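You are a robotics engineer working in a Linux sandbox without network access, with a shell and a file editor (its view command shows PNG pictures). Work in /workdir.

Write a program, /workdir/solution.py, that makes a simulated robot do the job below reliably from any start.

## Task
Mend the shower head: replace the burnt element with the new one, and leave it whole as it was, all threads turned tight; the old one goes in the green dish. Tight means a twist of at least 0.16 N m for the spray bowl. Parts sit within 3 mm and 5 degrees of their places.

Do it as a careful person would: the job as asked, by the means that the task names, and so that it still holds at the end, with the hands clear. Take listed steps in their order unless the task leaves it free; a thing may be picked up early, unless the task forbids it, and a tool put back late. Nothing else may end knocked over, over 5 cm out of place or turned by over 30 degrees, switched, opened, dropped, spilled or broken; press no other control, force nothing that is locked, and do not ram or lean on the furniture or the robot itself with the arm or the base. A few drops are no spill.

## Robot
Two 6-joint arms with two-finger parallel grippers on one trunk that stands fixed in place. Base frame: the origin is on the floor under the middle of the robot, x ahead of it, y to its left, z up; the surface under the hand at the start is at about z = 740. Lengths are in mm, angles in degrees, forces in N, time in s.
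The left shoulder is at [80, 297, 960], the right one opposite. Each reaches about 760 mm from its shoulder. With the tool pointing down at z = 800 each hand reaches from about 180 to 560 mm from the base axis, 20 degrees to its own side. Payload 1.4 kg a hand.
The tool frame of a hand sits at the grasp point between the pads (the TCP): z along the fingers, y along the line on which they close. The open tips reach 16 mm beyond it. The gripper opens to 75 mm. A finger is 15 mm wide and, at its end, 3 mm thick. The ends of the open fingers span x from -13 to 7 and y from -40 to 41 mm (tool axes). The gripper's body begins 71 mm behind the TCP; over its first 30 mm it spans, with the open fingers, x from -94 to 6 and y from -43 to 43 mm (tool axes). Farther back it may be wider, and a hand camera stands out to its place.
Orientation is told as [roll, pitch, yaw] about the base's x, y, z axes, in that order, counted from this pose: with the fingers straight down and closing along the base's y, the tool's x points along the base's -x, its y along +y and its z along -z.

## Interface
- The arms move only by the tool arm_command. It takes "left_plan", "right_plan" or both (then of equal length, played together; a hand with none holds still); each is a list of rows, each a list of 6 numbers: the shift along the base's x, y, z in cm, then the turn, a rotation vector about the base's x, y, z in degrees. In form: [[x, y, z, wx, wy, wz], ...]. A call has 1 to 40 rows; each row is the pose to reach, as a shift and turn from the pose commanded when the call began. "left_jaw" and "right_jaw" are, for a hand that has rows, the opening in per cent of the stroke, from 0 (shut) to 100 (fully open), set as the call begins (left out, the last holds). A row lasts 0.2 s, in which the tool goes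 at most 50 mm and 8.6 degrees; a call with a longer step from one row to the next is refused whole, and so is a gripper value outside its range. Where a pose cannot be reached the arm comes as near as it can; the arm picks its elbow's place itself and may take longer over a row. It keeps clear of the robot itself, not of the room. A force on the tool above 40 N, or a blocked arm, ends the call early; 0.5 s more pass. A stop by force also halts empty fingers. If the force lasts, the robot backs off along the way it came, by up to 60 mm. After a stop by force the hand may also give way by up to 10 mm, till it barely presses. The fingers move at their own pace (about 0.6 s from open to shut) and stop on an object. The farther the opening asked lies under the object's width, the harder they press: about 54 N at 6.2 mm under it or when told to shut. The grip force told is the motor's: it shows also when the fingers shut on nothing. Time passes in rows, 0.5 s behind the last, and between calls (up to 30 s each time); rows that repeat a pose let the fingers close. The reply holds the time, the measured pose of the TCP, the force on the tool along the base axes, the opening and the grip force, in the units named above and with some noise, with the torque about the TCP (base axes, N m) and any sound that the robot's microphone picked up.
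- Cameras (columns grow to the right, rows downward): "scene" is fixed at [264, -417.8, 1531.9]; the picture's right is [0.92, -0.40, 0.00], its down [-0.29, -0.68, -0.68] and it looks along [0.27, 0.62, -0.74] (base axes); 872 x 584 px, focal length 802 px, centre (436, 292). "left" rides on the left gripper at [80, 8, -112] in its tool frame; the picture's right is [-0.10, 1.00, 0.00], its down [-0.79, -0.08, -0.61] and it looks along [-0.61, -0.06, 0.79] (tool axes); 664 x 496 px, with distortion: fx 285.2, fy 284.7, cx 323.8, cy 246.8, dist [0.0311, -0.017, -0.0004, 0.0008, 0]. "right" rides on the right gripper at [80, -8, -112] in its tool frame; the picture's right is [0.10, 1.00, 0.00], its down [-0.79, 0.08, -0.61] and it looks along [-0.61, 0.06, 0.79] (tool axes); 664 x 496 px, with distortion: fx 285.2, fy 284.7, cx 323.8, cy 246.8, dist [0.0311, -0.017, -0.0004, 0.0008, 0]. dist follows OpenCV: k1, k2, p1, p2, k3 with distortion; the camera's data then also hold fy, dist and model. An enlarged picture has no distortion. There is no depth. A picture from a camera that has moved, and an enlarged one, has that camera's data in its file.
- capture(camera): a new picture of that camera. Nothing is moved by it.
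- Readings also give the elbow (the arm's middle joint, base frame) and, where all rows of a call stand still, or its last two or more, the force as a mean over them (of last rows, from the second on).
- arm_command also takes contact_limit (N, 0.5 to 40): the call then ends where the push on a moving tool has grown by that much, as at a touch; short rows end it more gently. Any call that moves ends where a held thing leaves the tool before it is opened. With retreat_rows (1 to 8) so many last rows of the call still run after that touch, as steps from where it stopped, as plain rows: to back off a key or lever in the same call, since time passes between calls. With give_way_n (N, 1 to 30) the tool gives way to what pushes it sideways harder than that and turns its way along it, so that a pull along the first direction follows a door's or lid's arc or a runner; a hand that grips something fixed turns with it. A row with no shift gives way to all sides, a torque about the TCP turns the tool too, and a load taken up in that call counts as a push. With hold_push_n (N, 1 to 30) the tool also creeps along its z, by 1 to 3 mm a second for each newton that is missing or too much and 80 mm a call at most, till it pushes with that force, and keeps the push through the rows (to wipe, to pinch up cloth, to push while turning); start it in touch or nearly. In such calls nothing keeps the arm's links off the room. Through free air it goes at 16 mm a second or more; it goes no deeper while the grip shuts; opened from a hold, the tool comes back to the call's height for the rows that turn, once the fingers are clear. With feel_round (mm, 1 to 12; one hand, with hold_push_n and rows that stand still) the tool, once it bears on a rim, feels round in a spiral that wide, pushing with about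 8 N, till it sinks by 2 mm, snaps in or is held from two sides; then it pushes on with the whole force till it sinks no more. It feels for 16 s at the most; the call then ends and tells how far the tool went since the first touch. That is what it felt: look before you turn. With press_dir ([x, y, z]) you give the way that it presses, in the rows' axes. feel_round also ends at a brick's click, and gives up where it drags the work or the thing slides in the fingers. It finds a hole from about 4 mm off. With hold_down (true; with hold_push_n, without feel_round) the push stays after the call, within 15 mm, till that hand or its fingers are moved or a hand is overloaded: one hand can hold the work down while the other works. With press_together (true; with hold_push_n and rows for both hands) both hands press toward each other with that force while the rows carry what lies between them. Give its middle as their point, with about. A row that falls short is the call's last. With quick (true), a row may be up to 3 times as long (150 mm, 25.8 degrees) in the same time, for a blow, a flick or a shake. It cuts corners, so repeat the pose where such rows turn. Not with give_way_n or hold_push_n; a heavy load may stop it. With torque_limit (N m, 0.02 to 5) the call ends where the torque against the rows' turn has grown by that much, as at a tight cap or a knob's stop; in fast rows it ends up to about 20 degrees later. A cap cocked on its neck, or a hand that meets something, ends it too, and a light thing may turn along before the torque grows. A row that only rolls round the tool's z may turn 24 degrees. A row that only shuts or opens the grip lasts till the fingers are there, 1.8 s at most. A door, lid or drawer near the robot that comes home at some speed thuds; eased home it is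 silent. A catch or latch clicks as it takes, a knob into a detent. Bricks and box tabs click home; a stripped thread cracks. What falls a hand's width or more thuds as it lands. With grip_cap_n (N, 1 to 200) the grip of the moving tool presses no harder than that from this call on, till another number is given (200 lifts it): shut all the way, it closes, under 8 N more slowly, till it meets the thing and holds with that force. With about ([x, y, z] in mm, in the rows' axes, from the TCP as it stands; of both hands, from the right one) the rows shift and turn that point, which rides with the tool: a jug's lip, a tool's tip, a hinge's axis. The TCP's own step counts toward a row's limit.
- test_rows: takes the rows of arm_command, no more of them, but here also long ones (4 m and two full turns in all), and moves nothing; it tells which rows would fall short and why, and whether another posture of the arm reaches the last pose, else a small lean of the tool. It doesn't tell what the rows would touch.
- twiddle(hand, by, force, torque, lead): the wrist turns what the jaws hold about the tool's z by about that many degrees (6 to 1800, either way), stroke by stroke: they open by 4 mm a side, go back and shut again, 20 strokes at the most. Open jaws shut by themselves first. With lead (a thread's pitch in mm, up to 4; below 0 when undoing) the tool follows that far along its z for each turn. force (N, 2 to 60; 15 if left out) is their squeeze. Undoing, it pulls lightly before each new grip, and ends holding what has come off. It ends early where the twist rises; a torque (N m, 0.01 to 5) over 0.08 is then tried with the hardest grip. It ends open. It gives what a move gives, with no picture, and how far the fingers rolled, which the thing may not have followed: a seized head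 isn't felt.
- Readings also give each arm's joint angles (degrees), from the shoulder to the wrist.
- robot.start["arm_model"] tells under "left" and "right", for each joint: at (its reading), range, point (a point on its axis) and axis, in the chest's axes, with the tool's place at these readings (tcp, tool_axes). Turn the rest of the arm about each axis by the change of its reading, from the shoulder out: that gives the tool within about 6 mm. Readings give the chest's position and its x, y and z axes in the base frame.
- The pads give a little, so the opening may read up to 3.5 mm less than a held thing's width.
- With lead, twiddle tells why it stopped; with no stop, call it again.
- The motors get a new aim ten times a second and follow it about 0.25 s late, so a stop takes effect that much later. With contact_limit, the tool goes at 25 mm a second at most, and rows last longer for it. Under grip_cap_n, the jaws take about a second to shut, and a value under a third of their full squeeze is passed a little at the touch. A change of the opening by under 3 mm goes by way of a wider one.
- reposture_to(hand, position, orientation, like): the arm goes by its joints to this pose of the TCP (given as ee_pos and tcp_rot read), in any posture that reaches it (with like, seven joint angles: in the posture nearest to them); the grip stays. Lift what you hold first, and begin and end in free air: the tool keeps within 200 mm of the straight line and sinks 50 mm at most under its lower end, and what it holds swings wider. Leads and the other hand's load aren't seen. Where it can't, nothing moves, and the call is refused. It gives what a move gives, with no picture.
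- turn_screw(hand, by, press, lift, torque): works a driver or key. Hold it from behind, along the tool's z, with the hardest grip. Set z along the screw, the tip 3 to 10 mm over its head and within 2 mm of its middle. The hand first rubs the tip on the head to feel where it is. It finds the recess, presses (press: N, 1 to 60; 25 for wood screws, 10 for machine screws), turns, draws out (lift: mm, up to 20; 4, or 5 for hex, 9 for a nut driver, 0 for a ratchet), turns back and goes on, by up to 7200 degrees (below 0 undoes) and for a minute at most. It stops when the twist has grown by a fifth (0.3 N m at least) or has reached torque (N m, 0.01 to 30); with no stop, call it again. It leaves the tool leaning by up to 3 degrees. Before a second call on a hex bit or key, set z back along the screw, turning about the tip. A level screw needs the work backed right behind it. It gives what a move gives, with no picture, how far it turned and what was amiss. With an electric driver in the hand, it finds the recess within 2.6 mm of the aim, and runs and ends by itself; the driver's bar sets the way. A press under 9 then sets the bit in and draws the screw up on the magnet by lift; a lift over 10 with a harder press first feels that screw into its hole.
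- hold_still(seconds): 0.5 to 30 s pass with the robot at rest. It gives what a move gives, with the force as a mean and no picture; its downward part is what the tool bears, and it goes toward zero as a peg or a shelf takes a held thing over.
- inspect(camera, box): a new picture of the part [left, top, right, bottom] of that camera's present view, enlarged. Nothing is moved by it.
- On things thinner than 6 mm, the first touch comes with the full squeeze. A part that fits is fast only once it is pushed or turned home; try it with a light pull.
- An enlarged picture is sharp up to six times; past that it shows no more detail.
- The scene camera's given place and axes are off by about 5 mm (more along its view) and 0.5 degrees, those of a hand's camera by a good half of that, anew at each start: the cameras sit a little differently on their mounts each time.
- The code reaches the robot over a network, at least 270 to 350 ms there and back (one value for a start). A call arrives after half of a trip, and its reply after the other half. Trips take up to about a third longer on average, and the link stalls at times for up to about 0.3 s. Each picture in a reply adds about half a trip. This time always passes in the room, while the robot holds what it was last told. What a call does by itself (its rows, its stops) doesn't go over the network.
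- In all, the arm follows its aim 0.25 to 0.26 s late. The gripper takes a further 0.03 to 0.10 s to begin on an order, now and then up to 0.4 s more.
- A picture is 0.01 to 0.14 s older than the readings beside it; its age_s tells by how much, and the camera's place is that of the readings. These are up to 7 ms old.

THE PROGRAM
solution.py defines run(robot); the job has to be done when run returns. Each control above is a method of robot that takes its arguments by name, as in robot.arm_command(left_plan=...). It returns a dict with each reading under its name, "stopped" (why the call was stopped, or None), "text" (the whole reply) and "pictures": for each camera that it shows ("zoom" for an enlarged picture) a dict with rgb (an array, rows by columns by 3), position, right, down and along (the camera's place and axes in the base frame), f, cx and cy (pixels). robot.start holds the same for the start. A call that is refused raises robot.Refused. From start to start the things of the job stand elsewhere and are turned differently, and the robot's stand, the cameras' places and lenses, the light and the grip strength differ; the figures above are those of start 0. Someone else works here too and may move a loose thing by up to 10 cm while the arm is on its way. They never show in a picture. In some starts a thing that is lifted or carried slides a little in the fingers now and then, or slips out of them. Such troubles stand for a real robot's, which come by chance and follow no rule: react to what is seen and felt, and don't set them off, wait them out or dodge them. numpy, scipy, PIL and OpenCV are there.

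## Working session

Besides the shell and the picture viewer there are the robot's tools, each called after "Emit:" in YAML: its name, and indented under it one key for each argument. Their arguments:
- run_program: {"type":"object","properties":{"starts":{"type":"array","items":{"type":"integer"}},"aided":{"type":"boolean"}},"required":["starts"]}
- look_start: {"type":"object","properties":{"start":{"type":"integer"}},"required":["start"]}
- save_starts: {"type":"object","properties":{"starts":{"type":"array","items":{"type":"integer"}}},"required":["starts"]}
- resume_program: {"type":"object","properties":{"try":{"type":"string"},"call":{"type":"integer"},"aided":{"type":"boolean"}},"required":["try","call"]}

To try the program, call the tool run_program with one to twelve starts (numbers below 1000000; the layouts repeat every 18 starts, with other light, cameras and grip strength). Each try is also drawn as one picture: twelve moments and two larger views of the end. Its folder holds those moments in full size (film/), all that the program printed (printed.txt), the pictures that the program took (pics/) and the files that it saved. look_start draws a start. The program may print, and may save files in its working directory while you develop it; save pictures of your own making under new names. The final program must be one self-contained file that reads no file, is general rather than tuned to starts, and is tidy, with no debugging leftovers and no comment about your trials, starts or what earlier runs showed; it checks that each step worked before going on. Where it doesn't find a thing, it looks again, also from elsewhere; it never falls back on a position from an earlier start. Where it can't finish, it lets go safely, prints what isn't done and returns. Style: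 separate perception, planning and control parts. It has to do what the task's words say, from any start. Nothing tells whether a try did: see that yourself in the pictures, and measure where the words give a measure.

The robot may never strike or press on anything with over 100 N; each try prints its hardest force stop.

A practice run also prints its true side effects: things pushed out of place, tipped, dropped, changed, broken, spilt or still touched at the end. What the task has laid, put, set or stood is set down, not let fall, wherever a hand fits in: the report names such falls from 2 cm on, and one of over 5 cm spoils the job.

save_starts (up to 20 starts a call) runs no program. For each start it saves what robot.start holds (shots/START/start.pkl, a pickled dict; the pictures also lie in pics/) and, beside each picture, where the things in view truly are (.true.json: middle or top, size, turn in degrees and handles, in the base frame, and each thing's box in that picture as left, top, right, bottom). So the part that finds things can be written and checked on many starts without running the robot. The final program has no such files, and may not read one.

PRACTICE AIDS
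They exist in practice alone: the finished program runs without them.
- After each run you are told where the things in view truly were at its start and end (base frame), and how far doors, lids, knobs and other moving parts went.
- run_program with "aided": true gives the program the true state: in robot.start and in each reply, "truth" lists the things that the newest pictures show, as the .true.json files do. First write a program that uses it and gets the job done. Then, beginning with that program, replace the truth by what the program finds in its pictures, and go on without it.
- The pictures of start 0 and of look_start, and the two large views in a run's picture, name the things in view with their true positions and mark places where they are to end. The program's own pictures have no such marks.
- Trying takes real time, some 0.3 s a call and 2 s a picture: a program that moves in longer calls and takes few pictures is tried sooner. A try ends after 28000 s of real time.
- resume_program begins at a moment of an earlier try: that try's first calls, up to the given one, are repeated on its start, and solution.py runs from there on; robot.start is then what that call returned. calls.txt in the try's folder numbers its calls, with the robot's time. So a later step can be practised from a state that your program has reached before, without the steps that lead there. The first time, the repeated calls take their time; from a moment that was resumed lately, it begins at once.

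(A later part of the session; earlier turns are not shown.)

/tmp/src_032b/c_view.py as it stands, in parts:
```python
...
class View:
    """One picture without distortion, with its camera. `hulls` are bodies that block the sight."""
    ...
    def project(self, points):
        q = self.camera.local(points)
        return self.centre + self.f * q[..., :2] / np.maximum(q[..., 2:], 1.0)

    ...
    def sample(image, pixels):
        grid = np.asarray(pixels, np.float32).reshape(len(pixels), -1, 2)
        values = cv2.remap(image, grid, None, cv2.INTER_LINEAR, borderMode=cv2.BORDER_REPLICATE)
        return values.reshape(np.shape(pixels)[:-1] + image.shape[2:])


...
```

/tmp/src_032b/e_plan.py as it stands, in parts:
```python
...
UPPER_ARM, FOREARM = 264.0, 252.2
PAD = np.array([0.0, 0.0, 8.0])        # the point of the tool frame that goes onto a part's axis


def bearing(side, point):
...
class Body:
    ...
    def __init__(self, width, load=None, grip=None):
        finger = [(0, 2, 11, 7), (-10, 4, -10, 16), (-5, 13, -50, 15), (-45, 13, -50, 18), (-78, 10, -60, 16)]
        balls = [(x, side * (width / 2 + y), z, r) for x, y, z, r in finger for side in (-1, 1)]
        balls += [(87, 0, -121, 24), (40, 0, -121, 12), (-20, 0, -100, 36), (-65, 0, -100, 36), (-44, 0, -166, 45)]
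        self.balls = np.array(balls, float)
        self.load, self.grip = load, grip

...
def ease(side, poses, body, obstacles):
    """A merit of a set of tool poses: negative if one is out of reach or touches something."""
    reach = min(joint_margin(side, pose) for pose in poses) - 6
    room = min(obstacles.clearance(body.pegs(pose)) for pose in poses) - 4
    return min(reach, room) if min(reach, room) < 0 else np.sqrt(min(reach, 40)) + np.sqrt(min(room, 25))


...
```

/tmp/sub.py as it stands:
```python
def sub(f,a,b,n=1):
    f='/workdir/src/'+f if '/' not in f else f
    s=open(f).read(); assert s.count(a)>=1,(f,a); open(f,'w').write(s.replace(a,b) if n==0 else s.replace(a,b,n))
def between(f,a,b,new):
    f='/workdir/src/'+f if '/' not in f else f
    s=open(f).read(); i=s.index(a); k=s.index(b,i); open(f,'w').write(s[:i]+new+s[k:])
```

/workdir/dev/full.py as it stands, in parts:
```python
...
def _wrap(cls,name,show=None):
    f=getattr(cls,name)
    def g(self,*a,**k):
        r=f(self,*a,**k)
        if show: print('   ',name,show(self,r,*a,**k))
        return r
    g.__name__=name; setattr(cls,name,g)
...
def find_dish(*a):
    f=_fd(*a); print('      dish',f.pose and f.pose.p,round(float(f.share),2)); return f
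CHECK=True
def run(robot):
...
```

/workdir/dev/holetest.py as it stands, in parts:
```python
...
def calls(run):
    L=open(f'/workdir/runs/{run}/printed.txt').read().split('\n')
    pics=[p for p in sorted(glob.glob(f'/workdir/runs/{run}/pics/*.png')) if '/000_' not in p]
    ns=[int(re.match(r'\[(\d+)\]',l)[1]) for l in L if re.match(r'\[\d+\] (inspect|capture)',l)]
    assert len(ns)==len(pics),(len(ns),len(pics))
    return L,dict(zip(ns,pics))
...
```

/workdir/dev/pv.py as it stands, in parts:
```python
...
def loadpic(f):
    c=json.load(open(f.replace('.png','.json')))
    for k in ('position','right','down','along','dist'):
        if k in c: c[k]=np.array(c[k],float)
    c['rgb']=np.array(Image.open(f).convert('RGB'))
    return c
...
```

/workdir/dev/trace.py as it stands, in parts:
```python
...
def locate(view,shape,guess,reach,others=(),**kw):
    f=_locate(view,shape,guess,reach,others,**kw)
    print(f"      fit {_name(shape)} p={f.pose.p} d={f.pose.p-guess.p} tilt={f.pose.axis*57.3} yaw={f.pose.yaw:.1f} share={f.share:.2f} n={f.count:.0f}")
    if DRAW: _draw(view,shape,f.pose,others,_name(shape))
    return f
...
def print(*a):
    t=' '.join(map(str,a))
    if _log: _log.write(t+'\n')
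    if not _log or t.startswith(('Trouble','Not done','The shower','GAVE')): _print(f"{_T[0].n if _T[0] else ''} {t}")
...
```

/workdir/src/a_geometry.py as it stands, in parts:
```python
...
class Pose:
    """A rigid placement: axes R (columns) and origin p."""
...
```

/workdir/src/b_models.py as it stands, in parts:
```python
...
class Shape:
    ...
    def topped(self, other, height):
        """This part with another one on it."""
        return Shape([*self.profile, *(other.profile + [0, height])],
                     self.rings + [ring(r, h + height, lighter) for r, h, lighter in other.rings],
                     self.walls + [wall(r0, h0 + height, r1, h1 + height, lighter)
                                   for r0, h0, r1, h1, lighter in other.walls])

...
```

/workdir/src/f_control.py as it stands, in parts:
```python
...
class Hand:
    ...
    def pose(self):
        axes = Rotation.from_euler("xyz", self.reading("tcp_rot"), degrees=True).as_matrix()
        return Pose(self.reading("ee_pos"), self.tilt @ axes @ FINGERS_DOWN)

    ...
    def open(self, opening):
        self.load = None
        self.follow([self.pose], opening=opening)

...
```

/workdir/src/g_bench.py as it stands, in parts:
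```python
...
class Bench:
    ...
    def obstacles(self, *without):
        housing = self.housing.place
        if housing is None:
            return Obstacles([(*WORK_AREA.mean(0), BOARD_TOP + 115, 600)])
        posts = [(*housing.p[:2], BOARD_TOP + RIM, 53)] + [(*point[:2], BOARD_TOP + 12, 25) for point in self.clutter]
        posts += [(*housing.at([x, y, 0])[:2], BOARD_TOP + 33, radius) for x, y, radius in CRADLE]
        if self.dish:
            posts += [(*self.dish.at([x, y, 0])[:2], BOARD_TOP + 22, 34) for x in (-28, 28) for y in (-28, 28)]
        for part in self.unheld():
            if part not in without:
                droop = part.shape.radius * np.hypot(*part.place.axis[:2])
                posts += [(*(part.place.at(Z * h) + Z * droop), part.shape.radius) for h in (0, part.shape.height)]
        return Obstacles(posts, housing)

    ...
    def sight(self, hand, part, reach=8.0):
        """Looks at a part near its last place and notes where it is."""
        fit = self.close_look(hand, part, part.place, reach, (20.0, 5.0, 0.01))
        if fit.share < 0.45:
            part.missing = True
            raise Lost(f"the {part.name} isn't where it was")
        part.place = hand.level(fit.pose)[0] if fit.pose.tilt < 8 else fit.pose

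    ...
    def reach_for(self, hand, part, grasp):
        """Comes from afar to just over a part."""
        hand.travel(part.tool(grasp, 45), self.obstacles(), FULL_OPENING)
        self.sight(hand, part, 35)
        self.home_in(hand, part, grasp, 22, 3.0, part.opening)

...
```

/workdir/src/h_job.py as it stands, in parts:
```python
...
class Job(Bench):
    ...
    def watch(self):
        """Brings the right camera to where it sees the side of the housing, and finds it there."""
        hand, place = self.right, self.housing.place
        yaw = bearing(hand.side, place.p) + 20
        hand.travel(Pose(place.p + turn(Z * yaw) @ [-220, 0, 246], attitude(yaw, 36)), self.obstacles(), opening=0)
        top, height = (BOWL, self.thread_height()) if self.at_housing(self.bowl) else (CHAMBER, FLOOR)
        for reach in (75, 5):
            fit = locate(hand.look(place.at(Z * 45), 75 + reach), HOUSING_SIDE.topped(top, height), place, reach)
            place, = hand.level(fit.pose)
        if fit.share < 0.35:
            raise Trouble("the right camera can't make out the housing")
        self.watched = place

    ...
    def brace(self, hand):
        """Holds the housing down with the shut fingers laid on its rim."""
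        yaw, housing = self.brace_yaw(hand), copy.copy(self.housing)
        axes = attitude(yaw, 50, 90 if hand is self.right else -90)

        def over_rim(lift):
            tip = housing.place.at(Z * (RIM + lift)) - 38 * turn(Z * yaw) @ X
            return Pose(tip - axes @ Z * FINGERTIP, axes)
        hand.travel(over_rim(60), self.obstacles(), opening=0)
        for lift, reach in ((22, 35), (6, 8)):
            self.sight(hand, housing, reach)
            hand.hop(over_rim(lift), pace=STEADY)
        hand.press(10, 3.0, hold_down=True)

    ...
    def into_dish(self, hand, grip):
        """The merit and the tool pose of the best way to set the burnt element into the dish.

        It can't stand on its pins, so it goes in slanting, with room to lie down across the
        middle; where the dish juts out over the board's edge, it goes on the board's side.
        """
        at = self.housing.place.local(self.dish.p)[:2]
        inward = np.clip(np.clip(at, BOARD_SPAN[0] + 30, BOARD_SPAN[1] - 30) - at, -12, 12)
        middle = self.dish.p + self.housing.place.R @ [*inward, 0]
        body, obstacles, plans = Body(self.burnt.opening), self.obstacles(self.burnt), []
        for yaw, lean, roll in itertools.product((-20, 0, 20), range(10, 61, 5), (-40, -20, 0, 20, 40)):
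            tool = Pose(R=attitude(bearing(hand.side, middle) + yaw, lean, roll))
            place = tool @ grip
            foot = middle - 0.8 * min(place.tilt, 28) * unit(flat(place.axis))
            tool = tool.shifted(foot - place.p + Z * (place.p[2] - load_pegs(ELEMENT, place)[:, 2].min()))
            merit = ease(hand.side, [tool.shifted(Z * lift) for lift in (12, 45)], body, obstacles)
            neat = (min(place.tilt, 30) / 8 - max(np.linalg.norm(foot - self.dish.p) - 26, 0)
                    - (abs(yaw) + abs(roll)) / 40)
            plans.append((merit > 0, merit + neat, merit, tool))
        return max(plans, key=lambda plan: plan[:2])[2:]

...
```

```bash
cd /workdir; cat > /tmp/e.py <<'EOF'
exec(open('/tmp/sub.py').read())
sub('e_plan.py',"PAD = np.array([0.0, 0.0, 8.0])        # the point of the tool frame that goes onto a part's axis\n",
"PAD = np.array([0.0, 0.0, 8.0])        # the point of the tool frame that goes onto a part's axis\nCAMERA = np.array([87.0, 0.0, -121.0])\n")
sub('e_plan.py','[(87, 0, -121, 24), (40','[(*CAMERA, 24), (40')
sub('e_plan.py','''    return min(reach, room) if min(reach, room) < 0 else np.sqrt(min(reach, 40)) + np.sqrt(min(room, 25))''',
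'''    worst = min(reach, room, min(pose.at(CAMERA)[2] for pose in poses) - BOARD_TOP - 38)
    return worst if worst < 0 else np.sqrt(min(reach, 40)) + np.sqrt(min(room, 25))''')
sub('g_bench.py','        if self.dish:\n            posts','        if self.dish and self.dish not in without:\n            posts')
sub('h_job.py','self.obstacles(self.burnt), []','self.obstacles(self.burnt, self.dish), []')
sub('h_job.py','range(10, 61, 5)','range(12, 55, 6)')
sub('h_job.py','for lift in (12, 45)], body','for lift in (0, 45)], body')
sub('/workdir/dev/full.py',"CHECK=True",'''_df=dish_filled
def dish_filled(view,dish):
    span = np.arange(-46, 47, 2.0)
    tone = view.sample(view.tone, view.project(dish.at([[x, y, 16] for x in span for y in span])))
    r=_df(view,dish); print('      filled',r,round(float(np.mean((tone[:, 0] > tone[:, 1] - 0.03) & (tone[:, 1] < 4.9))),3)); tr('burnt','green'); return r
_wrap(Job,'into_dish',lambda s,r,h,g:(h.side,round(r[0],1),round((r[1]@g).tilt),(r[1]@g).p-s.dish.p))
CHECK=True''')
EOF
python /tmp/e.py; (python dev/plantest.py 0 5 12 > /tmp/p1.txt 2>&1 &  python dev/plantest.py 14 16 17 > /tmp/p2.txt 2>&1; wait); cat /tmp/p1.txt /tmp/p2.txt | sed 's/np.float64//g' | grep -v "spr\|cha \|re ("
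cat > /tmp/a.py <<'EOF'
exec(open('/workdir/dev/holetest.py').read().split("if __name__")[0])
def frac(view,dish):
    span = np.arange(-46, 47, 2.0)
    tone = view.sample(view.tone, view.project(dish.at([[x, y, 16] for x in span for y in span])))
    return round(float(np.mean((tone[:, 0] > tone[:, 1] - 0.03) & (tone[:, 1] < 4.9))),3)
for run,true in (('031_start18',(504,-55)),('031_start23',(475,-25)),('032_start20',(525,-25)),('032_start27',(493,-102)),('032_start30',(475,-75)),('032_start32',(525,-225)),('032_start34',(372,105)),('032_start41',(475,-25))):
    out=[]
    for f in sorted(glob.glob(f'runs/{run}/pics/*_scene.png'))[1:]:
        v=View(loadpic(f)); r=find_dish(v,np.array([*true,756.]),130); out.append((f[-13:-10],round(float(r.share),2),frac(v,r.pose)))
    print(run,out)
L,P=calls('032_start41')
for n in (12,16):
    v=View(loadpic(P[n]))
    for g in ([475,240,752],[450,240,752],[500,260,752],[475,210,752]):
        t=time.time(); f=locate(v,HOUSING_SIDE.topped(BOWL,36),Pose(g),75); print(n,g,f.pose.p,round(f.share,2),round(time.time()-t,1))
EOF
python /tmp/a.py
```

```text
0 [525.0, 190.0] 
   pull left (9.5, -15, (30, None), ('way', 18, 960)) dish 11.3 tilt 24 foot [ 15. -12.   7.] lean 54 roll 0.0 ('way', 57, 876) brace 42 10 
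   new (9.3, 56, (54, None), ('way', 19, 960)) 
   plug 8.7 (9.0, 46, (54, None), ('way', 40, 842)) 
5 [475.0, 240.0] 
   pull left (9.5, -15, (30, None), ('way', 18, 960)) dish 11.3 tilt 24 foot [ 15. -12.   7.] lean 54 roll 0.0 ('way', 63, 871) brace 42 8 
   new (-25.2, 135, (54, None), ('way', -5, 960)) 
   any [(-32.0, 68, (135, (24.5)), ('way', -25, 960)), (7.2, -44, (-75, (24.5)), ('way', 18, 960))] 
   laid [405. 150. 768.] -138 65 ('way', 38, 851) (9.5, -112, (54, None), ('way', 14, 833)) up ('way', 25, 874) 
   plug 9.7 (9.5, -112, (54, None), ('way', 26, 865)) 
12 [475.0, 190.0] 
   pull left (9.5, -10, (30, None), ('way', 18, 960)) dish 11.3 tilt 24 foot [ 14. -13.   7.] lean 54 roll 0.0 ('way', 63, 871) brace 42 12 
   new (-29.2, 152, (54, None), ('way', -23, 960)) 
   any [(-2.3, 76, (135, 38), ('way', 7, 960)), (9.6, -27, (-75, (24.5)), ('way', 18, 960))] 
   laid [405. 100. 768.] -130 80 ('way', 31, 851) (9.6, -97, (54, None), ('way', 9, 833)) up ('way', 18, 874) 
   plug 9.7 (9.6, -97, (54, None), ('way', 23, 865)) 
14 [525.0, 40.0] 
   pull right (9.6, 10, (36, None), ('way', 18, 960)) dish 11.3 tilt 33 foot [ 18. -13.   9.] lean 54 roll -0.52 ('way', 51, 871) brace 44 18 
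   new (11.3, 0, (54, None), ('way', 18, 960)) 
   plug 9.4 (9.7, -5, (54, None), ('way', 60, 842)) 
16 [475.0, 240.0] 
   pull left (9.5, -15, (30, None), ('way', 18, 960)) dish 11.3 tilt 18 foot [24. -7.  5.] lean 48 roll 0.0 ('way', 63, 875) brace 42 10 
   new (8.3, -15, (54, None), ('way', 19, 960)) 
   plug 7.8 (8.2, -10, (54, None), ('way', 53, 848)) 
17 [475.0, 190.0] 
   pull left (9.5, -10, (30, None), ('way', 18, 960)) dish 11.3 tilt 26 foot [ 12. -21.   7.] lean 42 roll -0.43 ('way', 62, 876) brace 42 10 
   new (8.2, 0, (54, None), ('way', 19, 960)) 
   plug 9.7 (8.2, 0, (54, None), ('way', 52, 840)) 
031_start18 [('004', 0.84, 0.0), ('006', 0.84, 0.0), ('007', 0.84, 0.0), ('178', 0.83, 0.0), ('183', 0.83, 0.0), ('188', 0.84, 0.0), ('193', 0.83, 0.0)]
031_start23 [('004', 0.93, 0.0), ('006', 0.93, 0.0), ('007', 0.93, 0.0), ('178', 0.92, 0.0), ('183', 0.92, 0.0), ('188', 0.93, 0.0), ('193', 0.92, 0.0), ('200', 0.87, 0.14)]
032_start20 [('004', 0.84, 0.0), ('006', 0.84, 0.0), ('007', 0.84, 0.0), ('178', 0.81, 0.236), ('214', 0.81, 0.238), ('307', 0.82, 0.236), ('338', 0.81, 0.234), ('373', 0.82, 0.236), ('378', 0.81, 0.236), ('413', 0.82, 0.235)]
032_start27 [('004', 0.88, 0.0), ('006', 0.88, 0.0), ('007', 0.89, 0.0)]
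032_start30 [('004', 0.94, 0.0), ('006', 0.94, 0.0), ('007', 0.94, 0.0)]
032_start32 [('004', 0.93, 0.001), ('006', 0.93, 0.001), ('007', 0.93, 0.001), ('184', 0.91, 0.178)]
032_start34 [('004', 0.78, 0.0), ('006', 0.78, 0.0), ('007', 0.78, 0.0)]
032_start41 [('004', 0.81, 0.0), ('006', 0.81, 0.0), ('007', 0.81, 0.0)]
12 [475, 240, 752] [478.44 274.75 800.2 ] 0.67 0.7
12 [450, 240, 752] [478.44 274.74 800.2 ] 0.67 0.4
12 [500, 260, 752] [478.44 274.77 800.19] 0.67 0.5
12 [475, 210, 752] [469.22 259.19 802.84] 0.17 0.8
16 [475, 240, 752] [477.98 275.57 800.15] 0.68 0.7
16 [450, 240, 752] [477.98 275.57 800.15] 0.67 0.5
16 [500, 260, 752] [477.99 275.6  800.14] 0.68 0.5
16 [475, 210, 752] [476.01 267.57 799.07] 0.19 0.7
```

```bash
cd /workdir; for r in runs/031* runs/032*; do echo $r; grep -B1 "^      fit" $r/printed.txt | python -c "
import sys,re,numpy as np
cam=''
for l in sys.stdin:
    m=re.match(r\"\[(\d+)\] inspect \{'camera': '(\w+)\",l)
    if m: n,cam=m[1],m[2]
    m=re.match(r'\s+fit (\w+).*d=\[([^\]]*)\].*share=([\d.]+)',l)
    if m:
        d=np.array(m[2].split(),float)
        if np.linalg.norm(d)>17 and float(m[3])>.4: print('  ',n,cam,m[1],d,m[3],end=';')
print()
"; done
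```

```text
runs/031_start18
   121 right HOUSING [-0.5 14.  25.4] 0.85;   179 left HOUSING [ 22.4  -8.1 -22.6] 0.90;   236 right shape [10.6 29.3 34.9] 0.67;
runs/031_start23
   16 right shape [ 3.  23.  44.9] 0.43;   123 right HOUSING [-4.1 19.1 32.2] 0.80;   137 left HOUSING [ 14.  -12.6 -22.7] 0.80;
runs/032_start20
   4 scene BOWL [  8.8 -19.8  -5.2] 0.63;   119 right HOUSING [ -2.8 -11.1 -14.4] 0.87;
runs/032_start27
   12 right shape [ 2.6 14.3  9.2] 0.67;   15 left BOWL [-14.3  10.3  -1. ] 0.42;
runs/032_start30

runs/032_start32
   12 right shape [ -8.8 -18.6 -19.7] 0.68;   217 right shape [-14.8  -8.1 -25.3] 0.60;
runs/032_start34
   12 right shape [ 7.  15.7 21.6] 0.74;   113 right HOUSING [-6.6 11.  17.1] 0.84;   229 right shape [ 2.3 18.8 16.4] 0.59;
runs/032_start41
```

```bash
cd /workdir; cat > /tmp/e.py <<'EOF'
exec(open('/tmp/sub.py').read())
sub('h_job.py','for reach in (75, 5):','for reach in (100, 10):')
sub('h_job.py','((22, 35), (6, 8))','((22, 55), (6, 8))')
sub('g_bench.py','self.sight(hand, part, 35)','self.sight(hand, part, 48)')
EOF
python /tmp/e.py; python build.py dev/full.py; python -m pyflakes solution.py 2>/dev/null | head
```

```text
(no output)
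```

Emit:
run_program:
  starts: [37,39,40,59,42,43,44,46,47,49,51,53]
  aided: true

```text
start 37: the program ran to its end; ended at 630 s after 280 calls; force stops 0; side effects: none; picture: runs/034_start37/film.png
truly, at the start (base frame, mm): new element middle [474.0, -28.0, 776.0], turned 99.0 degrees; spray bowl middle [525.0, 140.0, 824.0], turned -90.0 degrees; scrap dish top [525.0, -125.0, 756.0], turned -90.0 degrees; green dish middle [525.0, -125.0, 763.0], turned -90.0 degrees; shower housing middle [557.0, 140.0, 774.0], turned -90.0 degrees; shower work board middle [585.0, 140.0, 761.0], turned -90.0 degrees
truly, at the end (base frame, mm): heating chamber middle [487.0, 359.0, 780.0], turned -66.0 degrees; new element middle [663.0, 273.0, 768.0], turned -148.0 degrees; spray bowl middle [610.0, 377.0, 788.0], turned 112.0 degrees; burnt element middle [508.0, -98.0, 772.0], turned -92.0 degrees; scrap dish top [526.0, -126.0, 756.0], turned -90.0 degrees
144 Trouble: the hand doesn't get over the dish
152 Trouble: the hand doesn't get over the dish
160 Trouble: the hand doesn't get over the dish
169 Trouble: the burnt element isn't where it was
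232 Trouble: the new element doesn't click in
253 Trouble: the housing can't be made out
256 Trouble: the housing can't be made out
259 Trouble: the housing can't be made out
262 Trouble: the housing can't be made out
265 Trouble: the housing can't be made out
268 Trouble: the housing can't be made out
271 Trouble: the housing can't be made out
278 Trouble: the new element isn't where it was
280 Not done: plugging in the new element, putting back the chamber, screwing the spray bowl on tight.

start 39: the program ran to its end; ended at 552 s after 253 calls; force stops 0; side effects: shower element is still touched; picture: runs/034_start39/film.png
truly, at the start (base frame, mm): new element middle [430.0, -50.0, 776.0], turned 61.0 degrees; spray bowl middle [525.0, 90.0, 824.0], turned -90.0 degrees; scrap dish top [516.0, -159.0, 756.0], turned 150.0 degrees; green dish middle [516.0, -159.0, 763.0], turned 150.0 degrees; shower housing middle [557.0, 90.0, 774.0], turned -90.0 degrees; shower work board middle [585.0, 90.0, 761.0], turned -90.0 degrees
truly, at the end (base frame, mm): heating chamber middle [479.0, 317.0, 780.0], turned -60.0 degrees; new element middle [415.0, 335.0, 890.0], turned 117.0 degrees; spray bowl middle [632.0, 324.0, 788.0], turned 114.0 degrees; burnt element middle [511.0, -158.0, 772.0], turned -102.0 degrees; scrap dish top [516.0, -159.0, 756.0], turned 150.0 degrees; shower housing middle [558.0, 90.0, 774.0], turned -89.0 degrees; shower work board middle [585.0, 90.0, 761.0], turned -90.0 degrees
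214 Trouble: the new element doesn't click in
227 Trouble: the new element can't be made out in the fingers
230 Trouble: the housing can't be made out
233 Trouble: the housing can't be made out
236 Trouble: the housing can't be made out
239 Trouble: the housing can't be made out
242 Trouble: the housing can't be made out
245 Trouble: the housing can't be made out
246 Trouble: the left hand didn't get to its goal (out of reach)
247 Trouble: the left hand didn't get to its goal (out of reach)
248 Trouble: the left hand didn't get to its goal (out of reach)
249 Trouble: the left hand didn't get to its goal (out of reach)
250 Trouble: the left hand didn't get to its goal (out of reach)
251 Trouble: the left hand didn't get to its goal (out of reach)
252 Trouble: the left hand didn't get to its goal (out of reach)
253 Trouble: the left hand didn't get to its goal (out of reach)
253 Not done: plugging in the new element, putting back the chamber, screwing the spray bowl on tight, taking the hands away.

start 40: the program ran to its end; ended at 881 s after 377 calls; force stops 0; side effects: none; picture: runs/034_start40/film.png
truly, at the start (base frame, mm): new element middle [449.0, 36.0, 776.0], turned 38.0 degrees; spray bowl middle [475.0, 140.0, 824.0], turned -90.0 degrees; scrap dish top [475.0, -125.0, 756.0], turned -90.0 degrees; shower housing middle [506.0, 140.0, 774.0], turned -90.0 degrees; green dish middle [475.0, -125.0, 763.0], turned -90.0 degrees; shower work board middle [535.0, 140.0, 761.0], turned -90.0 degrees
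truly, at the end (base frame, mm): spray bowl middle [475.0, 141.0, 824.0], turned -170.0 degrees; burnt element middle [464.0, -121.0, 772.0], turned -122.0 degrees; scrap dish top [475.0, -125.0, 756.0], turned -90.0 degrees
107 Trouble: the chamber slipped out of the fingers
229 Trouble: the new element isn't where it was
377 The shower head is mended.

start 59: the program ran to its end; ended at 521 s after 207 calls; force stops 0; side effects: none; picture: runs/034_start59/film.png
truly, at the start (base frame, mm): new element middle [457.0, 153.0, 768.0], turned -154.0 degrees; spray bowl middle [475.0, 240.0, 824.0], turned -90.0 degrees; scrap dish top [475.0, -25.0, 756.0], turned -90.0 degrees; shower housing middle [507.0, 240.0, 774.0], turned -90.0 degrees; green dish middle [475.0, -25.0, 763.0], turned -90.0 degrees; shower work board middle [535.0, 240.0, 761.0], turned -90.0 degrees
truly, at the end (base frame, mm): heating chamber middle [454.0, 455.0, 780.0], turned -58.0 degrees; new element middle [639.0, 11.0, 776.0], turned 102.0 degrees; spray bowl middle [593.0, 459.0, 788.0], turned 115.0 degrees; burnt element middle [472.0, -36.0, 772.0], turned -112.0 degrees; scrap dish top [475.0, -25.0, 756.0], turned -90.0 degrees; shower housing middle [508.0, 240.0, 783.0], turned -90.0 degrees
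178 Trouble: the housing can't be made out
181 Trouble: the housing can't be made out
184 Trouble: the housing can't be made out
187 Trouble: the housing can't be made out
190 Trouble: the housing can't be made out
193 Trouble: the housing can't be made out
196 Trouble: the housing can't be made out
199 Trouble: the housing can't be made out
207 Not done: plugging in the new element, putting back the chamber, screwing the spray bowl on tight.

start 42: the program ran to its end; ended at 622 s after 258 calls; force stops 0; side effects: none; picture: runs/034_start42/film.png
truly, at the start (base frame, mm): new element middle [610.0, 122.0, 776.0], turned 146.0 degrees; spray bowl middle [525.0, 240.0, 824.0], turned -90.0 degrees; scrap dish top [525.0, -25.0, 756.0], turned -90.0 degrees; shower housing middle [556.0, 240.0, 774.0], turned -90.0 degrees; green dish middle [525.0, -25.0, 763.0], turned -90.0 degrees; shower work board middle [585.0, 240.0, 761.0], turned -90.0 degrees
truly, at the end (base frame, mm): heating chamber middle [477.0, 461.0, 780.0], turned -60.0 degrees; new element middle [665.0, 362.0, 776.0], turned -106.0 degrees; spray bowl middle [598.0, 485.0, 788.0], turned 110.0 degrees; burnt element middle [515.0, -26.0, 772.0], turned -109.0 degrees; scrap dish top [525.0, -25.0, 756.0], turned -90.0 degrees
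148 Trouble: the new element isn't where it was
192 Trouble: the new element's pins can't be made out
199 Trouble: the new element's pins can't be made out
206 Trouble: the new element's pins can't be made out
215 Trouble: the new element's pins can't be made out
226 Trouble: the new element's pins can't be made out
237 Trouble: the new element's pins can't be made out
249 Trouble: the new element's pins can't be made out
258 Not done: plugging in the new element, putting back the chamber, screwing the spray bowl on tight.

start 43: the program ran to its end; ended at 843 s after 355 calls; force stops 0; side effects: none; picture: runs/034_start43/film.png
truly, at the start (base frame, mm): new element middle [428.0, 121.0, 776.0], turned 178.0 degrees; spray bowl middle [525.0, 140.0, 824.0], turned -90.0 degrees; scrap dish top [525.0, -125.0, 756.0], turned -90.0 degrees; shower housing middle [556.0, 140.0, 774.0], turned -90.0 degrees; green dish middle [525.0, -125.0, 763.0], turned -90.0 degrees; shower work board middle [585.0, 140.0, 761.0], turned -90.0 degrees
truly, at the end (base frame, mm): heating chamber middle [524.0, 142.0, 810.0], turned -91.0 degrees; spray bowl middle [525.0, 142.0, 824.0], turned -93.0 degrees; burnt element middle [510.0, -128.0, 772.0], turned -112.0 degrees; scrap dish top [525.0, -125.0, 756.0], turned -90.0 degrees
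228 Trouble: the spray bowl isn't where it was
355 The shower head is mended.

start 44: the program ran to its end; ended at 821 s after 327 calls; force stops 0; side effects: none; picture: runs/034_start44/film.png
truly, at the start (base frame, mm): new element middle [560.0, 0.0, 776.0], turned -105.0 degrees; spray bowl middle [525.0, 140.0, 824.0], turned -90.0 degrees; scrap dish top [501.0, -107.0, 756.0], turned -179.0 degrees; green dish middle [501.0, -107.0, 763.0], turned -179.0 degrees; shower housing middle [556.0, 140.0, 774.0], turned -90.0 degrees
truly, at the end (base frame, mm): new element middle [525.0, 142.0, 808.0], turned -90.0 degrees; spray bowl middle [525.0, 142.0, 824.0], turned -93.0 degrees; burnt element middle [490.0, -112.0, 772.0], turned -112.0 degrees; scrap dish top [501.0, -107.0, 756.0], turned -179.0 degrees
327 The shower head is mended.

start 46: the program ran to its end; ended at 782 s after 317 calls; force stops 0; side effects: none; picture: runs/034_start46/film.png
truly, at the start (base frame, mm): new element middle [537.0, 28.0, 776.0], turned -14.0 degrees; spray bowl middle [475.0, 190.0, 824.0], turned -90.0 degrees; scrap dish top [475.0, -75.0, 756.0], turned -90.0 degrees; shower housing middle [507.0, 190.0, 774.0], turned -90.0 degrees; green dish middle [475.0, -75.0, 763.0], turned -90.0 degrees; shower work board middle [535.0, 190.0, 761.0], turned -90.0 degrees
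truly, at the end (base frame, mm): new element middle [475.0, 191.0, 808.0], turned -90.0 degrees; spray bowl middle [475.0, 191.0, 824.0], turned -92.0 degrees; burnt element middle [468.0, -71.0, 772.0], turned -119.0 degrees; scrap dish top [475.0, -75.0, 756.0], turned -90.0 degrees
317 The shower head is mended.

start 47: the program ran to its end; ended at 774 s after 322 calls; force stops 0; side effects: none; picture: runs/034_start47/film.png
truly, at the start (base frame, mm): new element middle [579.0, 16.0, 776.0], turned -21.0 degrees; spray bowl middle [525.0, 140.0, 824.0], turned -90.0 degrees; scrap dish top [454.0, -68.0, 756.0], turned 123.0 degrees; green dish middle [454.0, -68.0, 763.0], turned 123.0 degrees; shower housing middle [557.0, 140.0, 774.0], turned -90.0 degrees; shower work board middle [585.0, 140.0, 761.0], turned -90.0 degrees
truly, at the end (base frame, mm): new element middle [525.0, 142.0, 808.0], turned -89.0 degrees; spray bowl middle [525.0, 142.0, 824.0], turned -92.0 degrees; burnt element middle [470.0, -78.0, 778.0], turned -119.0 degrees; scrap dish top [454.0, -68.0, 756.0], turned 123.0 degrees
322 The shower head is mended.

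start 49: the program ran to its end; ended at 817 s after 334 calls; force stops 0; side effects: none; picture: runs/034_start49/film.png
truly, at the start (base frame, mm): new element middle [465.0, 10.0, 776.0], turned 10.0 degrees; spray bowl middle [525.0, 140.0, 824.0], turned -90.0 degrees; scrap dish top [525.0, -125.0, 756.0], turned -90.0 degrees; shower housing middle [557.0, 140.0, 774.0], turned -90.0 degrees; green dish middle [525.0, -125.0, 763.0], turned -90.0 degrees; shower work board middle [585.0, 140.0, 761.0], turned -90.0 degrees
truly, at the end (base frame, mm): spray bowl middle [525.0, 141.0, 824.0], turned -92.0 degrees; burnt element middle [505.0, -137.0, 772.0], turned -135.0 degrees; scrap dish top [525.0, -125.0, 756.0], turned -90.0 degrees
334 The shower head is mended.

start 51: the program ran to its end; ended at 753 s after 313 calls; force stops 0; side effects: none; picture: runs/034_start51/film.png
truly, at the start (base frame, mm): new element middle [532.0, 87.0, 776.0], turned 104.0 degrees; spray bowl middle [475.0, 190.0, 824.0], turned -90.0 degrees; scrap dish top [475.0, -75.0, 756.0], turned -90.0 degrees; shower housing middle [507.0, 190.0, 774.0], turned -90.0 degrees; green dish middle [475.0, -75.0, 763.0], turned -90.0 degrees; shower work board middle [535.0, 190.0, 761.0], turned -90.0 degrees
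truly, at the end (base frame, mm): spray bowl middle [474.0, 191.0, 824.0], turned -92.0 degrees; burnt element middle [478.0, -74.0, 772.0], turned -117.0 degrees; scrap dish top [475.0, -75.0, 756.0], turned -90.0 degrees
313 The shower head is mended.

start 53: the program ran to its end; ended at 758 s after 325 calls; force stops 0; side effects: none; picture: runs/034_start53/film.png
truly, at the start (base frame, mm): new element middle [493.0, 79.0, 776.0], turned 94.0 degrees; spray bowl middle [475.0, 190.0, 824.0], turned -90.0 degrees; scrap dish top [376.0, -3.0, 756.0], turned 134.0 degrees; green dish middle [376.0, -3.0, 763.0], turned 134.0 degrees; shower housing middle [506.0, 190.0, 774.0], turned -90.0 degrees; shower work board middle [535.0, 190.0, 761.0], turned -90.0 degrees
truly, at the end (base frame, mm): new element middle [475.0, 191.0, 808.0], turned 91.0 degrees; spray bowl middle [475.0, 191.0, 824.0], turned -93.0 degrees; burnt element middle [355.0, -14.0, 772.0], turned -160.0 degrees; scrap dish top [379.0, -6.0, 756.0], turned 134.0 degrees
325 The shower head is mended.
```

```bash
cd /workdir; python dev/rev.py 034 | grep -v '^    !'
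```

```text
034_start37 prepare@0 remove_bowl@10 remove_chamber@100 discard_burnt@118 <pop@133> 
    min: BOWL=0.69@59 resting ELEMENT=0.91@7 shape=0.59@12 dots=0.93@80 HOUSING_SIDE=0.47@90 CHAMBER=0.85@104 HOUSING=0.2@253 ELEMENT=0.33@169 pins=0.7@181
034_start39 prepare@0 remove_bowl@10 remove_chamber@108 discard_burnt@126 <pop@141> insert_new@154 
    min: BOWL=0.33@106 resting ELEMENT=0.86@7 shape=0.68@12 dots=0.94@23 HOUSING_SIDE=0.53@98 CHAMBER=0.72@125 HOUSING=0.15@230 ELEMENT=0.33@226 pins=0.6@169
034_start40 prepare@0 remove_bowl@10 remove_chamber@96 <stop@107> 
    min: BOWL=0.33@15 resting ELEMENT=0.88@7 shape=0.56@13 dots=0.67@321 HOUSING_SIDE=0.49@341 CHAMBER=0.73@234 resting CHAMBER=0.85@111 HOUSING=0.48@209 ELEMENT=0.37@229 pins=0.59@146
034_start42 prepare@0 remove_bowl@10 remove_chamber@94 discard_burnt@112 <pop@133> insert_new@146 
    min: BOWL=0.7@17 resting ELEMENT=0.63@152 shape=0.65@12 dots=0.71@50 HOUSING_SIDE=0.54@84 CHAMBER=0.77@111 HOUSING=0.83@117 ELEMENT=0.34@148 pins=0.0@176
034_start43 prepare@0 remove_bowl@10 remove_chamber@108 discard_burnt@126 <pop@141> insert_new@154 <snap@187> refit_chamber@192 refit_bowl@223 
    min: BOWL=0.2@228 resting ELEMENT=0.92@7 shape=0.51@226 dots=0.04@228 HOUSING_SIDE=0.46@261 CHAMBER=0.84@112 HOUSING=0.77@218 ELEMENT=0.88@158 pins=0.71@174 resting BOWL=0.9@235
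034_start44 prepare@0 remove_bowl@10 remove_chamber@100 discard_burnt@122 <pop@136> insert_new@150 <snap@175> refit_chamber@180 refit_bowl@211 withdraw@325
    min: BOWL=0.69@38 resting ELEMENT=0.93@7 shape=0.62@214 dots=0.77@245 HOUSING_SIDE=0.48@238 CHAMBER=0.77@184 HOUSING=0.78@127 ELEMENT=0.8@152 pins=0.0@157
034_start46 prepare@0 remove_bowl@10 remove_chamber@94 discard_burnt@112 <pop@127> insert_new@140 <snap@168> refit_chamber@173 refit_bowl@207 withdraw@315
    min: BOWL=0.45@15 resting ELEMENT=0.88@7 shape=0.6@210 dots=0.0@222 HOUSING_SIDE=0.49@84 CHAMBER=0.75@179 HOUSING=0.81@117 ELEMENT=0.85@142 pins=0.58@147
034_start47 prepare@0 remove_bowl@10 remove_chamber@96 discard_burnt@114 <pop@131> insert_new@144 <snap@169> refit_chamber@174 refit_bowl@205 withdraw@320
    min: BOWL=0.63@289 resting ELEMENT=0.89@7 shape=0.59@12 dots=0.0@218 HOUSING_SIDE=0.46@297 CHAMBER=0.75@176 HOUSING=0.76@119 ELEMENT=0.89@146 pins=0.64@153
034_start49 prepare@0 remove_bowl@10 remove_chamber@100 discard_burnt@118 <pop@133> insert_new@146 <snap@177> refit_chamber@182 refit_bowl@213 withdraw@332
    min: BOWL=0.65@29 resting ELEMENT=0.89@7 shape=0.63@216 dots=0.62@252 HOUSING_SIDE=0.48@240 CHAMBER=0.73@184 HOUSING=0.82@123 ELEMENT=0.83@148 pins=0.73@166
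034_start51 prepare@0 remove_bowl@19 remove_chamber@107 discard_burnt@125 <pop@140> insert_new@153 <snap@175> refit_chamber@180 refit_bowl@209 withdraw@311
    min: BOWL=0.69@26 resting ELEMENT=0.41@10 shape=0.56@212 dots=0.6@24 HOUSING_SIDE=0.49@234 CHAMBER=0.75@182 HOUSING=0.8@130 ELEMENT=0.74@155 pins=0.5@160
034_start53 prepare@0 remove_bowl@10 remove_chamber@98 discard_burnt@118 <pop@133> insert_new@146 <snap@176> refit_chamber@181 refit_bowl@215 withdraw@323
    min: BOWL=0.42@245 resting ELEMENT=0.89@7 shape=0.56@218 dots=0.52@230 HOUSING_SIDE=0.47@230 CHAMBER=0.77@183 HOUSING=0.75@123 ELEMENT=0.78@148 pins=0.53@155
034_start59 prepare@0 remove_bowl@10 remove_chamber@100 discard_burnt@118 <pop@135> insert_new@148 
    min: BOWL=0.69@36 resting ELEMENT=0.96@7 shape=0.56@12 dots=0.81@15 HOUSING_SIDE=0.54@90 CHAMBER=0.81@104 HOUSING=0.15@190 ELEMENT=0.77@152 pins=0.56@173
```

```bash
cd /workdir; cat > dev/seg.sh <<'EOF'
#!/bin/bash
# seg.sh run from to [width]
awk -v a=$2 -v b=$3 '/^\[[0-9]+\]/{n=substr($1,2)+0} n>=a&&n<=b' /workdir/runs/$1/log.txt | sed "s/np.float64//g; s/'camera': //; s/'box': //; s/array//g" | grep -v "^\[[0-9]*\] inspect.*NOTHING" | cut -c1-${4:-230}
EOF
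chmod +x dev/seg.sh; dev/seg.sh 034_start59 165 184
```

```text
[165] t=445.9 arm_ left 8 [ -4.4  -4.5 -19.6   0.5  -0.3  -1. ] {'left_jaw': 62.666666666666664} -> p=[387.3, 134.6, 808.5] r=[0.2, 36.9, -138.0] F=[-1.1, 1.4, 1.1] Tz=0.0 w=46.9 g=0.0 
[166] inspect {'left', [223, 135, 418, 280]}
      fit ELEMENT p=[418.6 165.6 775.6] d=[-1.1  0.7 -1.3] tilt=[-42.4 -38.5  -0.5] yaw=62.3 share=0.93 n=264
[167] t=449.4 arm_ left 8 [-1.8  1.4 -3.1 -0.   0.5  0.4] {'left_jaw': 62.666666666666664} -> p=[386.1, 136.5, 806.6] r=[-0.4, 36.9, -138.3] F=[-1.9, 2.7, 1.3] Tz=0.0 w=46.9 g=0.0 
[168] inspect {'left', [225, 135, 421, 281]}
      fit ELEMENT p=[418.7 166.  775.6] d=[0.1 0.4 0. ] tilt=[-42.4 -38.5  -0.6] yaw=60.2 share=0.93 n=265
[169] t=453.0 arm_ left 9 [ -0.3  -0.2 -23.4  -0.4   0.1   0.3]  -> p=[386.1, 136.0, 783.4] r=[-0.4, 36.9, -138.1] F=[-1.4, 1.5, 1.2] Tz=-0.03 w=46.9 g=0.0 
[170] inspect {'left', [205, 116, 432, 287]}
      fit ELEMENT p=[417.1 166.9 775.4] d=[-1.6  1.  -0.2] tilt=[-42.3 -38.6  -1.1] yaw=51.8 share=0.93 n=262
[171] t=456.4 arm_ left 8 [-1.8  1.2 -0.6 -0.  -0.3  0.3]  -> p=[383.8, 136.5, 781.9] r=[-0.3, 36.9, -137.9] F=[-0.9, 2.1, 1.3] Tz=-0.02 w=46.9 g=0.1 
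[172] inspect {'left', [204, 114, 433, 285]}
      fit ELEMENT p=[416.9 166.7 775.6] d=[-0.2 -0.3  0.3] tilt=[-42.4 -38.6  -1.2] yaw=51.3 share=0.91 n=261
[173] inspect {'left', [246, 112, 384, 215]}
      pins yaw=-46.4 share=0.56 n=325
[174] t=460.4 arm_ left 2 [0. 0. 0. 0. 0. 0.] {'grip_cap_n': 45.0, 'left_jaw': 0.0} -> p=[384.5, 136.6, 782.2] r=[0.3, 37.2, -137.5] F=[-0.2, -2.4, 0.6] Tz=-0.06 w=30.9 g=41.1 
      TRUE [('new element', [406.0, 158.0, 768.0], -48.0, 90)]
    take ('new element', 900, None)
[175] t=468.5 arm_ left 36 [  25.5   33.1   86.9 -103.4  -20.    88. ]  -> p=[407.5, 170.3, 866.6] r=[-0.5, -52.8, -20.5] F=[1.1, 0.6, 0.1] Tz=-0.04 w=30.9 g=40.2 
[176] t=471.0 arm_ left 8 [ 62.1  75.2   6.4  -0.4  -1.2 -23.4]  -> p=[474.2, 246.8, 876.2] r=[0.4, -55.0, -42.6] F=[-2.5, -0.1, 0.5] Tz=0.02 w=30.9 g=40.7 
[177] inspect {'left', [204, 116, 433, 287]}
      fit ELEMENT p=[480.3 240.3 832.1] d=[ 0.6 -0.4  0.4] tilt=[-0.7  1.3 57.3] yaw=2.2 share=0.93 n=198
[178] inspect {'left', [70, 0, 526, 341]}
      fit HOUSING p=[479.2 239.1 759.3] d=[ 4.5 -0.8  3.4] tilt=[-2.4 -0.3 57.2] yaw=0.3 share=0.18 n=82
Trouble: the housing can't be made out
[179] t=474.6 arm_ left 2 [-5.  -1.2 -3.   1.3  0.7 -1.9]  -> p=[468.9, 245.3, 873.0] r=[1.1, -53.7, -45.4] F=[-1.0, -0.5, -0.6] Tz=0.05 w=30.9 g=40.2 
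[180] inspect {'left', [205, 117, 433, 287]}
      fit ELEMENT p=[474.9 240.2 828.7] d=[-0.  0. -0.] tilt=[-0.   0.  57.3] yaw=0.1 share=0.90 n=194
[181] inspect {'left', [87, 0, 527, 329]}
      fit HOUSING p=[477.7 238.9 758.7] d=[ 3.  -1.   2.7] tilt=[ 0.3 -1.3 57.3] yaw=0.3 share=0.17 n=90
Trouble: the housing can't be made out
[182] t=478.1 arm_ left 2 [-0.5 -0.5  0.2  0.   0.   0.2]  -> p=[469.0, 244.9, 873.0] r=[1.2, -53.6, -45.5] F=[-1.3, 0.3, 0.0] Tz=0.04 w=30.9 g=40.7 
[183] inspect {'left', [205, 117, 433, 287]}
      fit ELEMENT p=[475.3 239.7 828.9] d=[ 0. -0.  0.] tilt=[-0.1  0.  57.3] yaw=0.0 share=0.90 n=194
[184] inspect {'left', [86, 0, 528, 331]}
      fit HOUSING p=[478.9 237.7 758.9] d=[ 4.2 -2.2  3. ] tilt=[-1.7 -0.4 57.3] yaw=0.3 share=0.16 n=80
Trouble: the housing can't be made out
```

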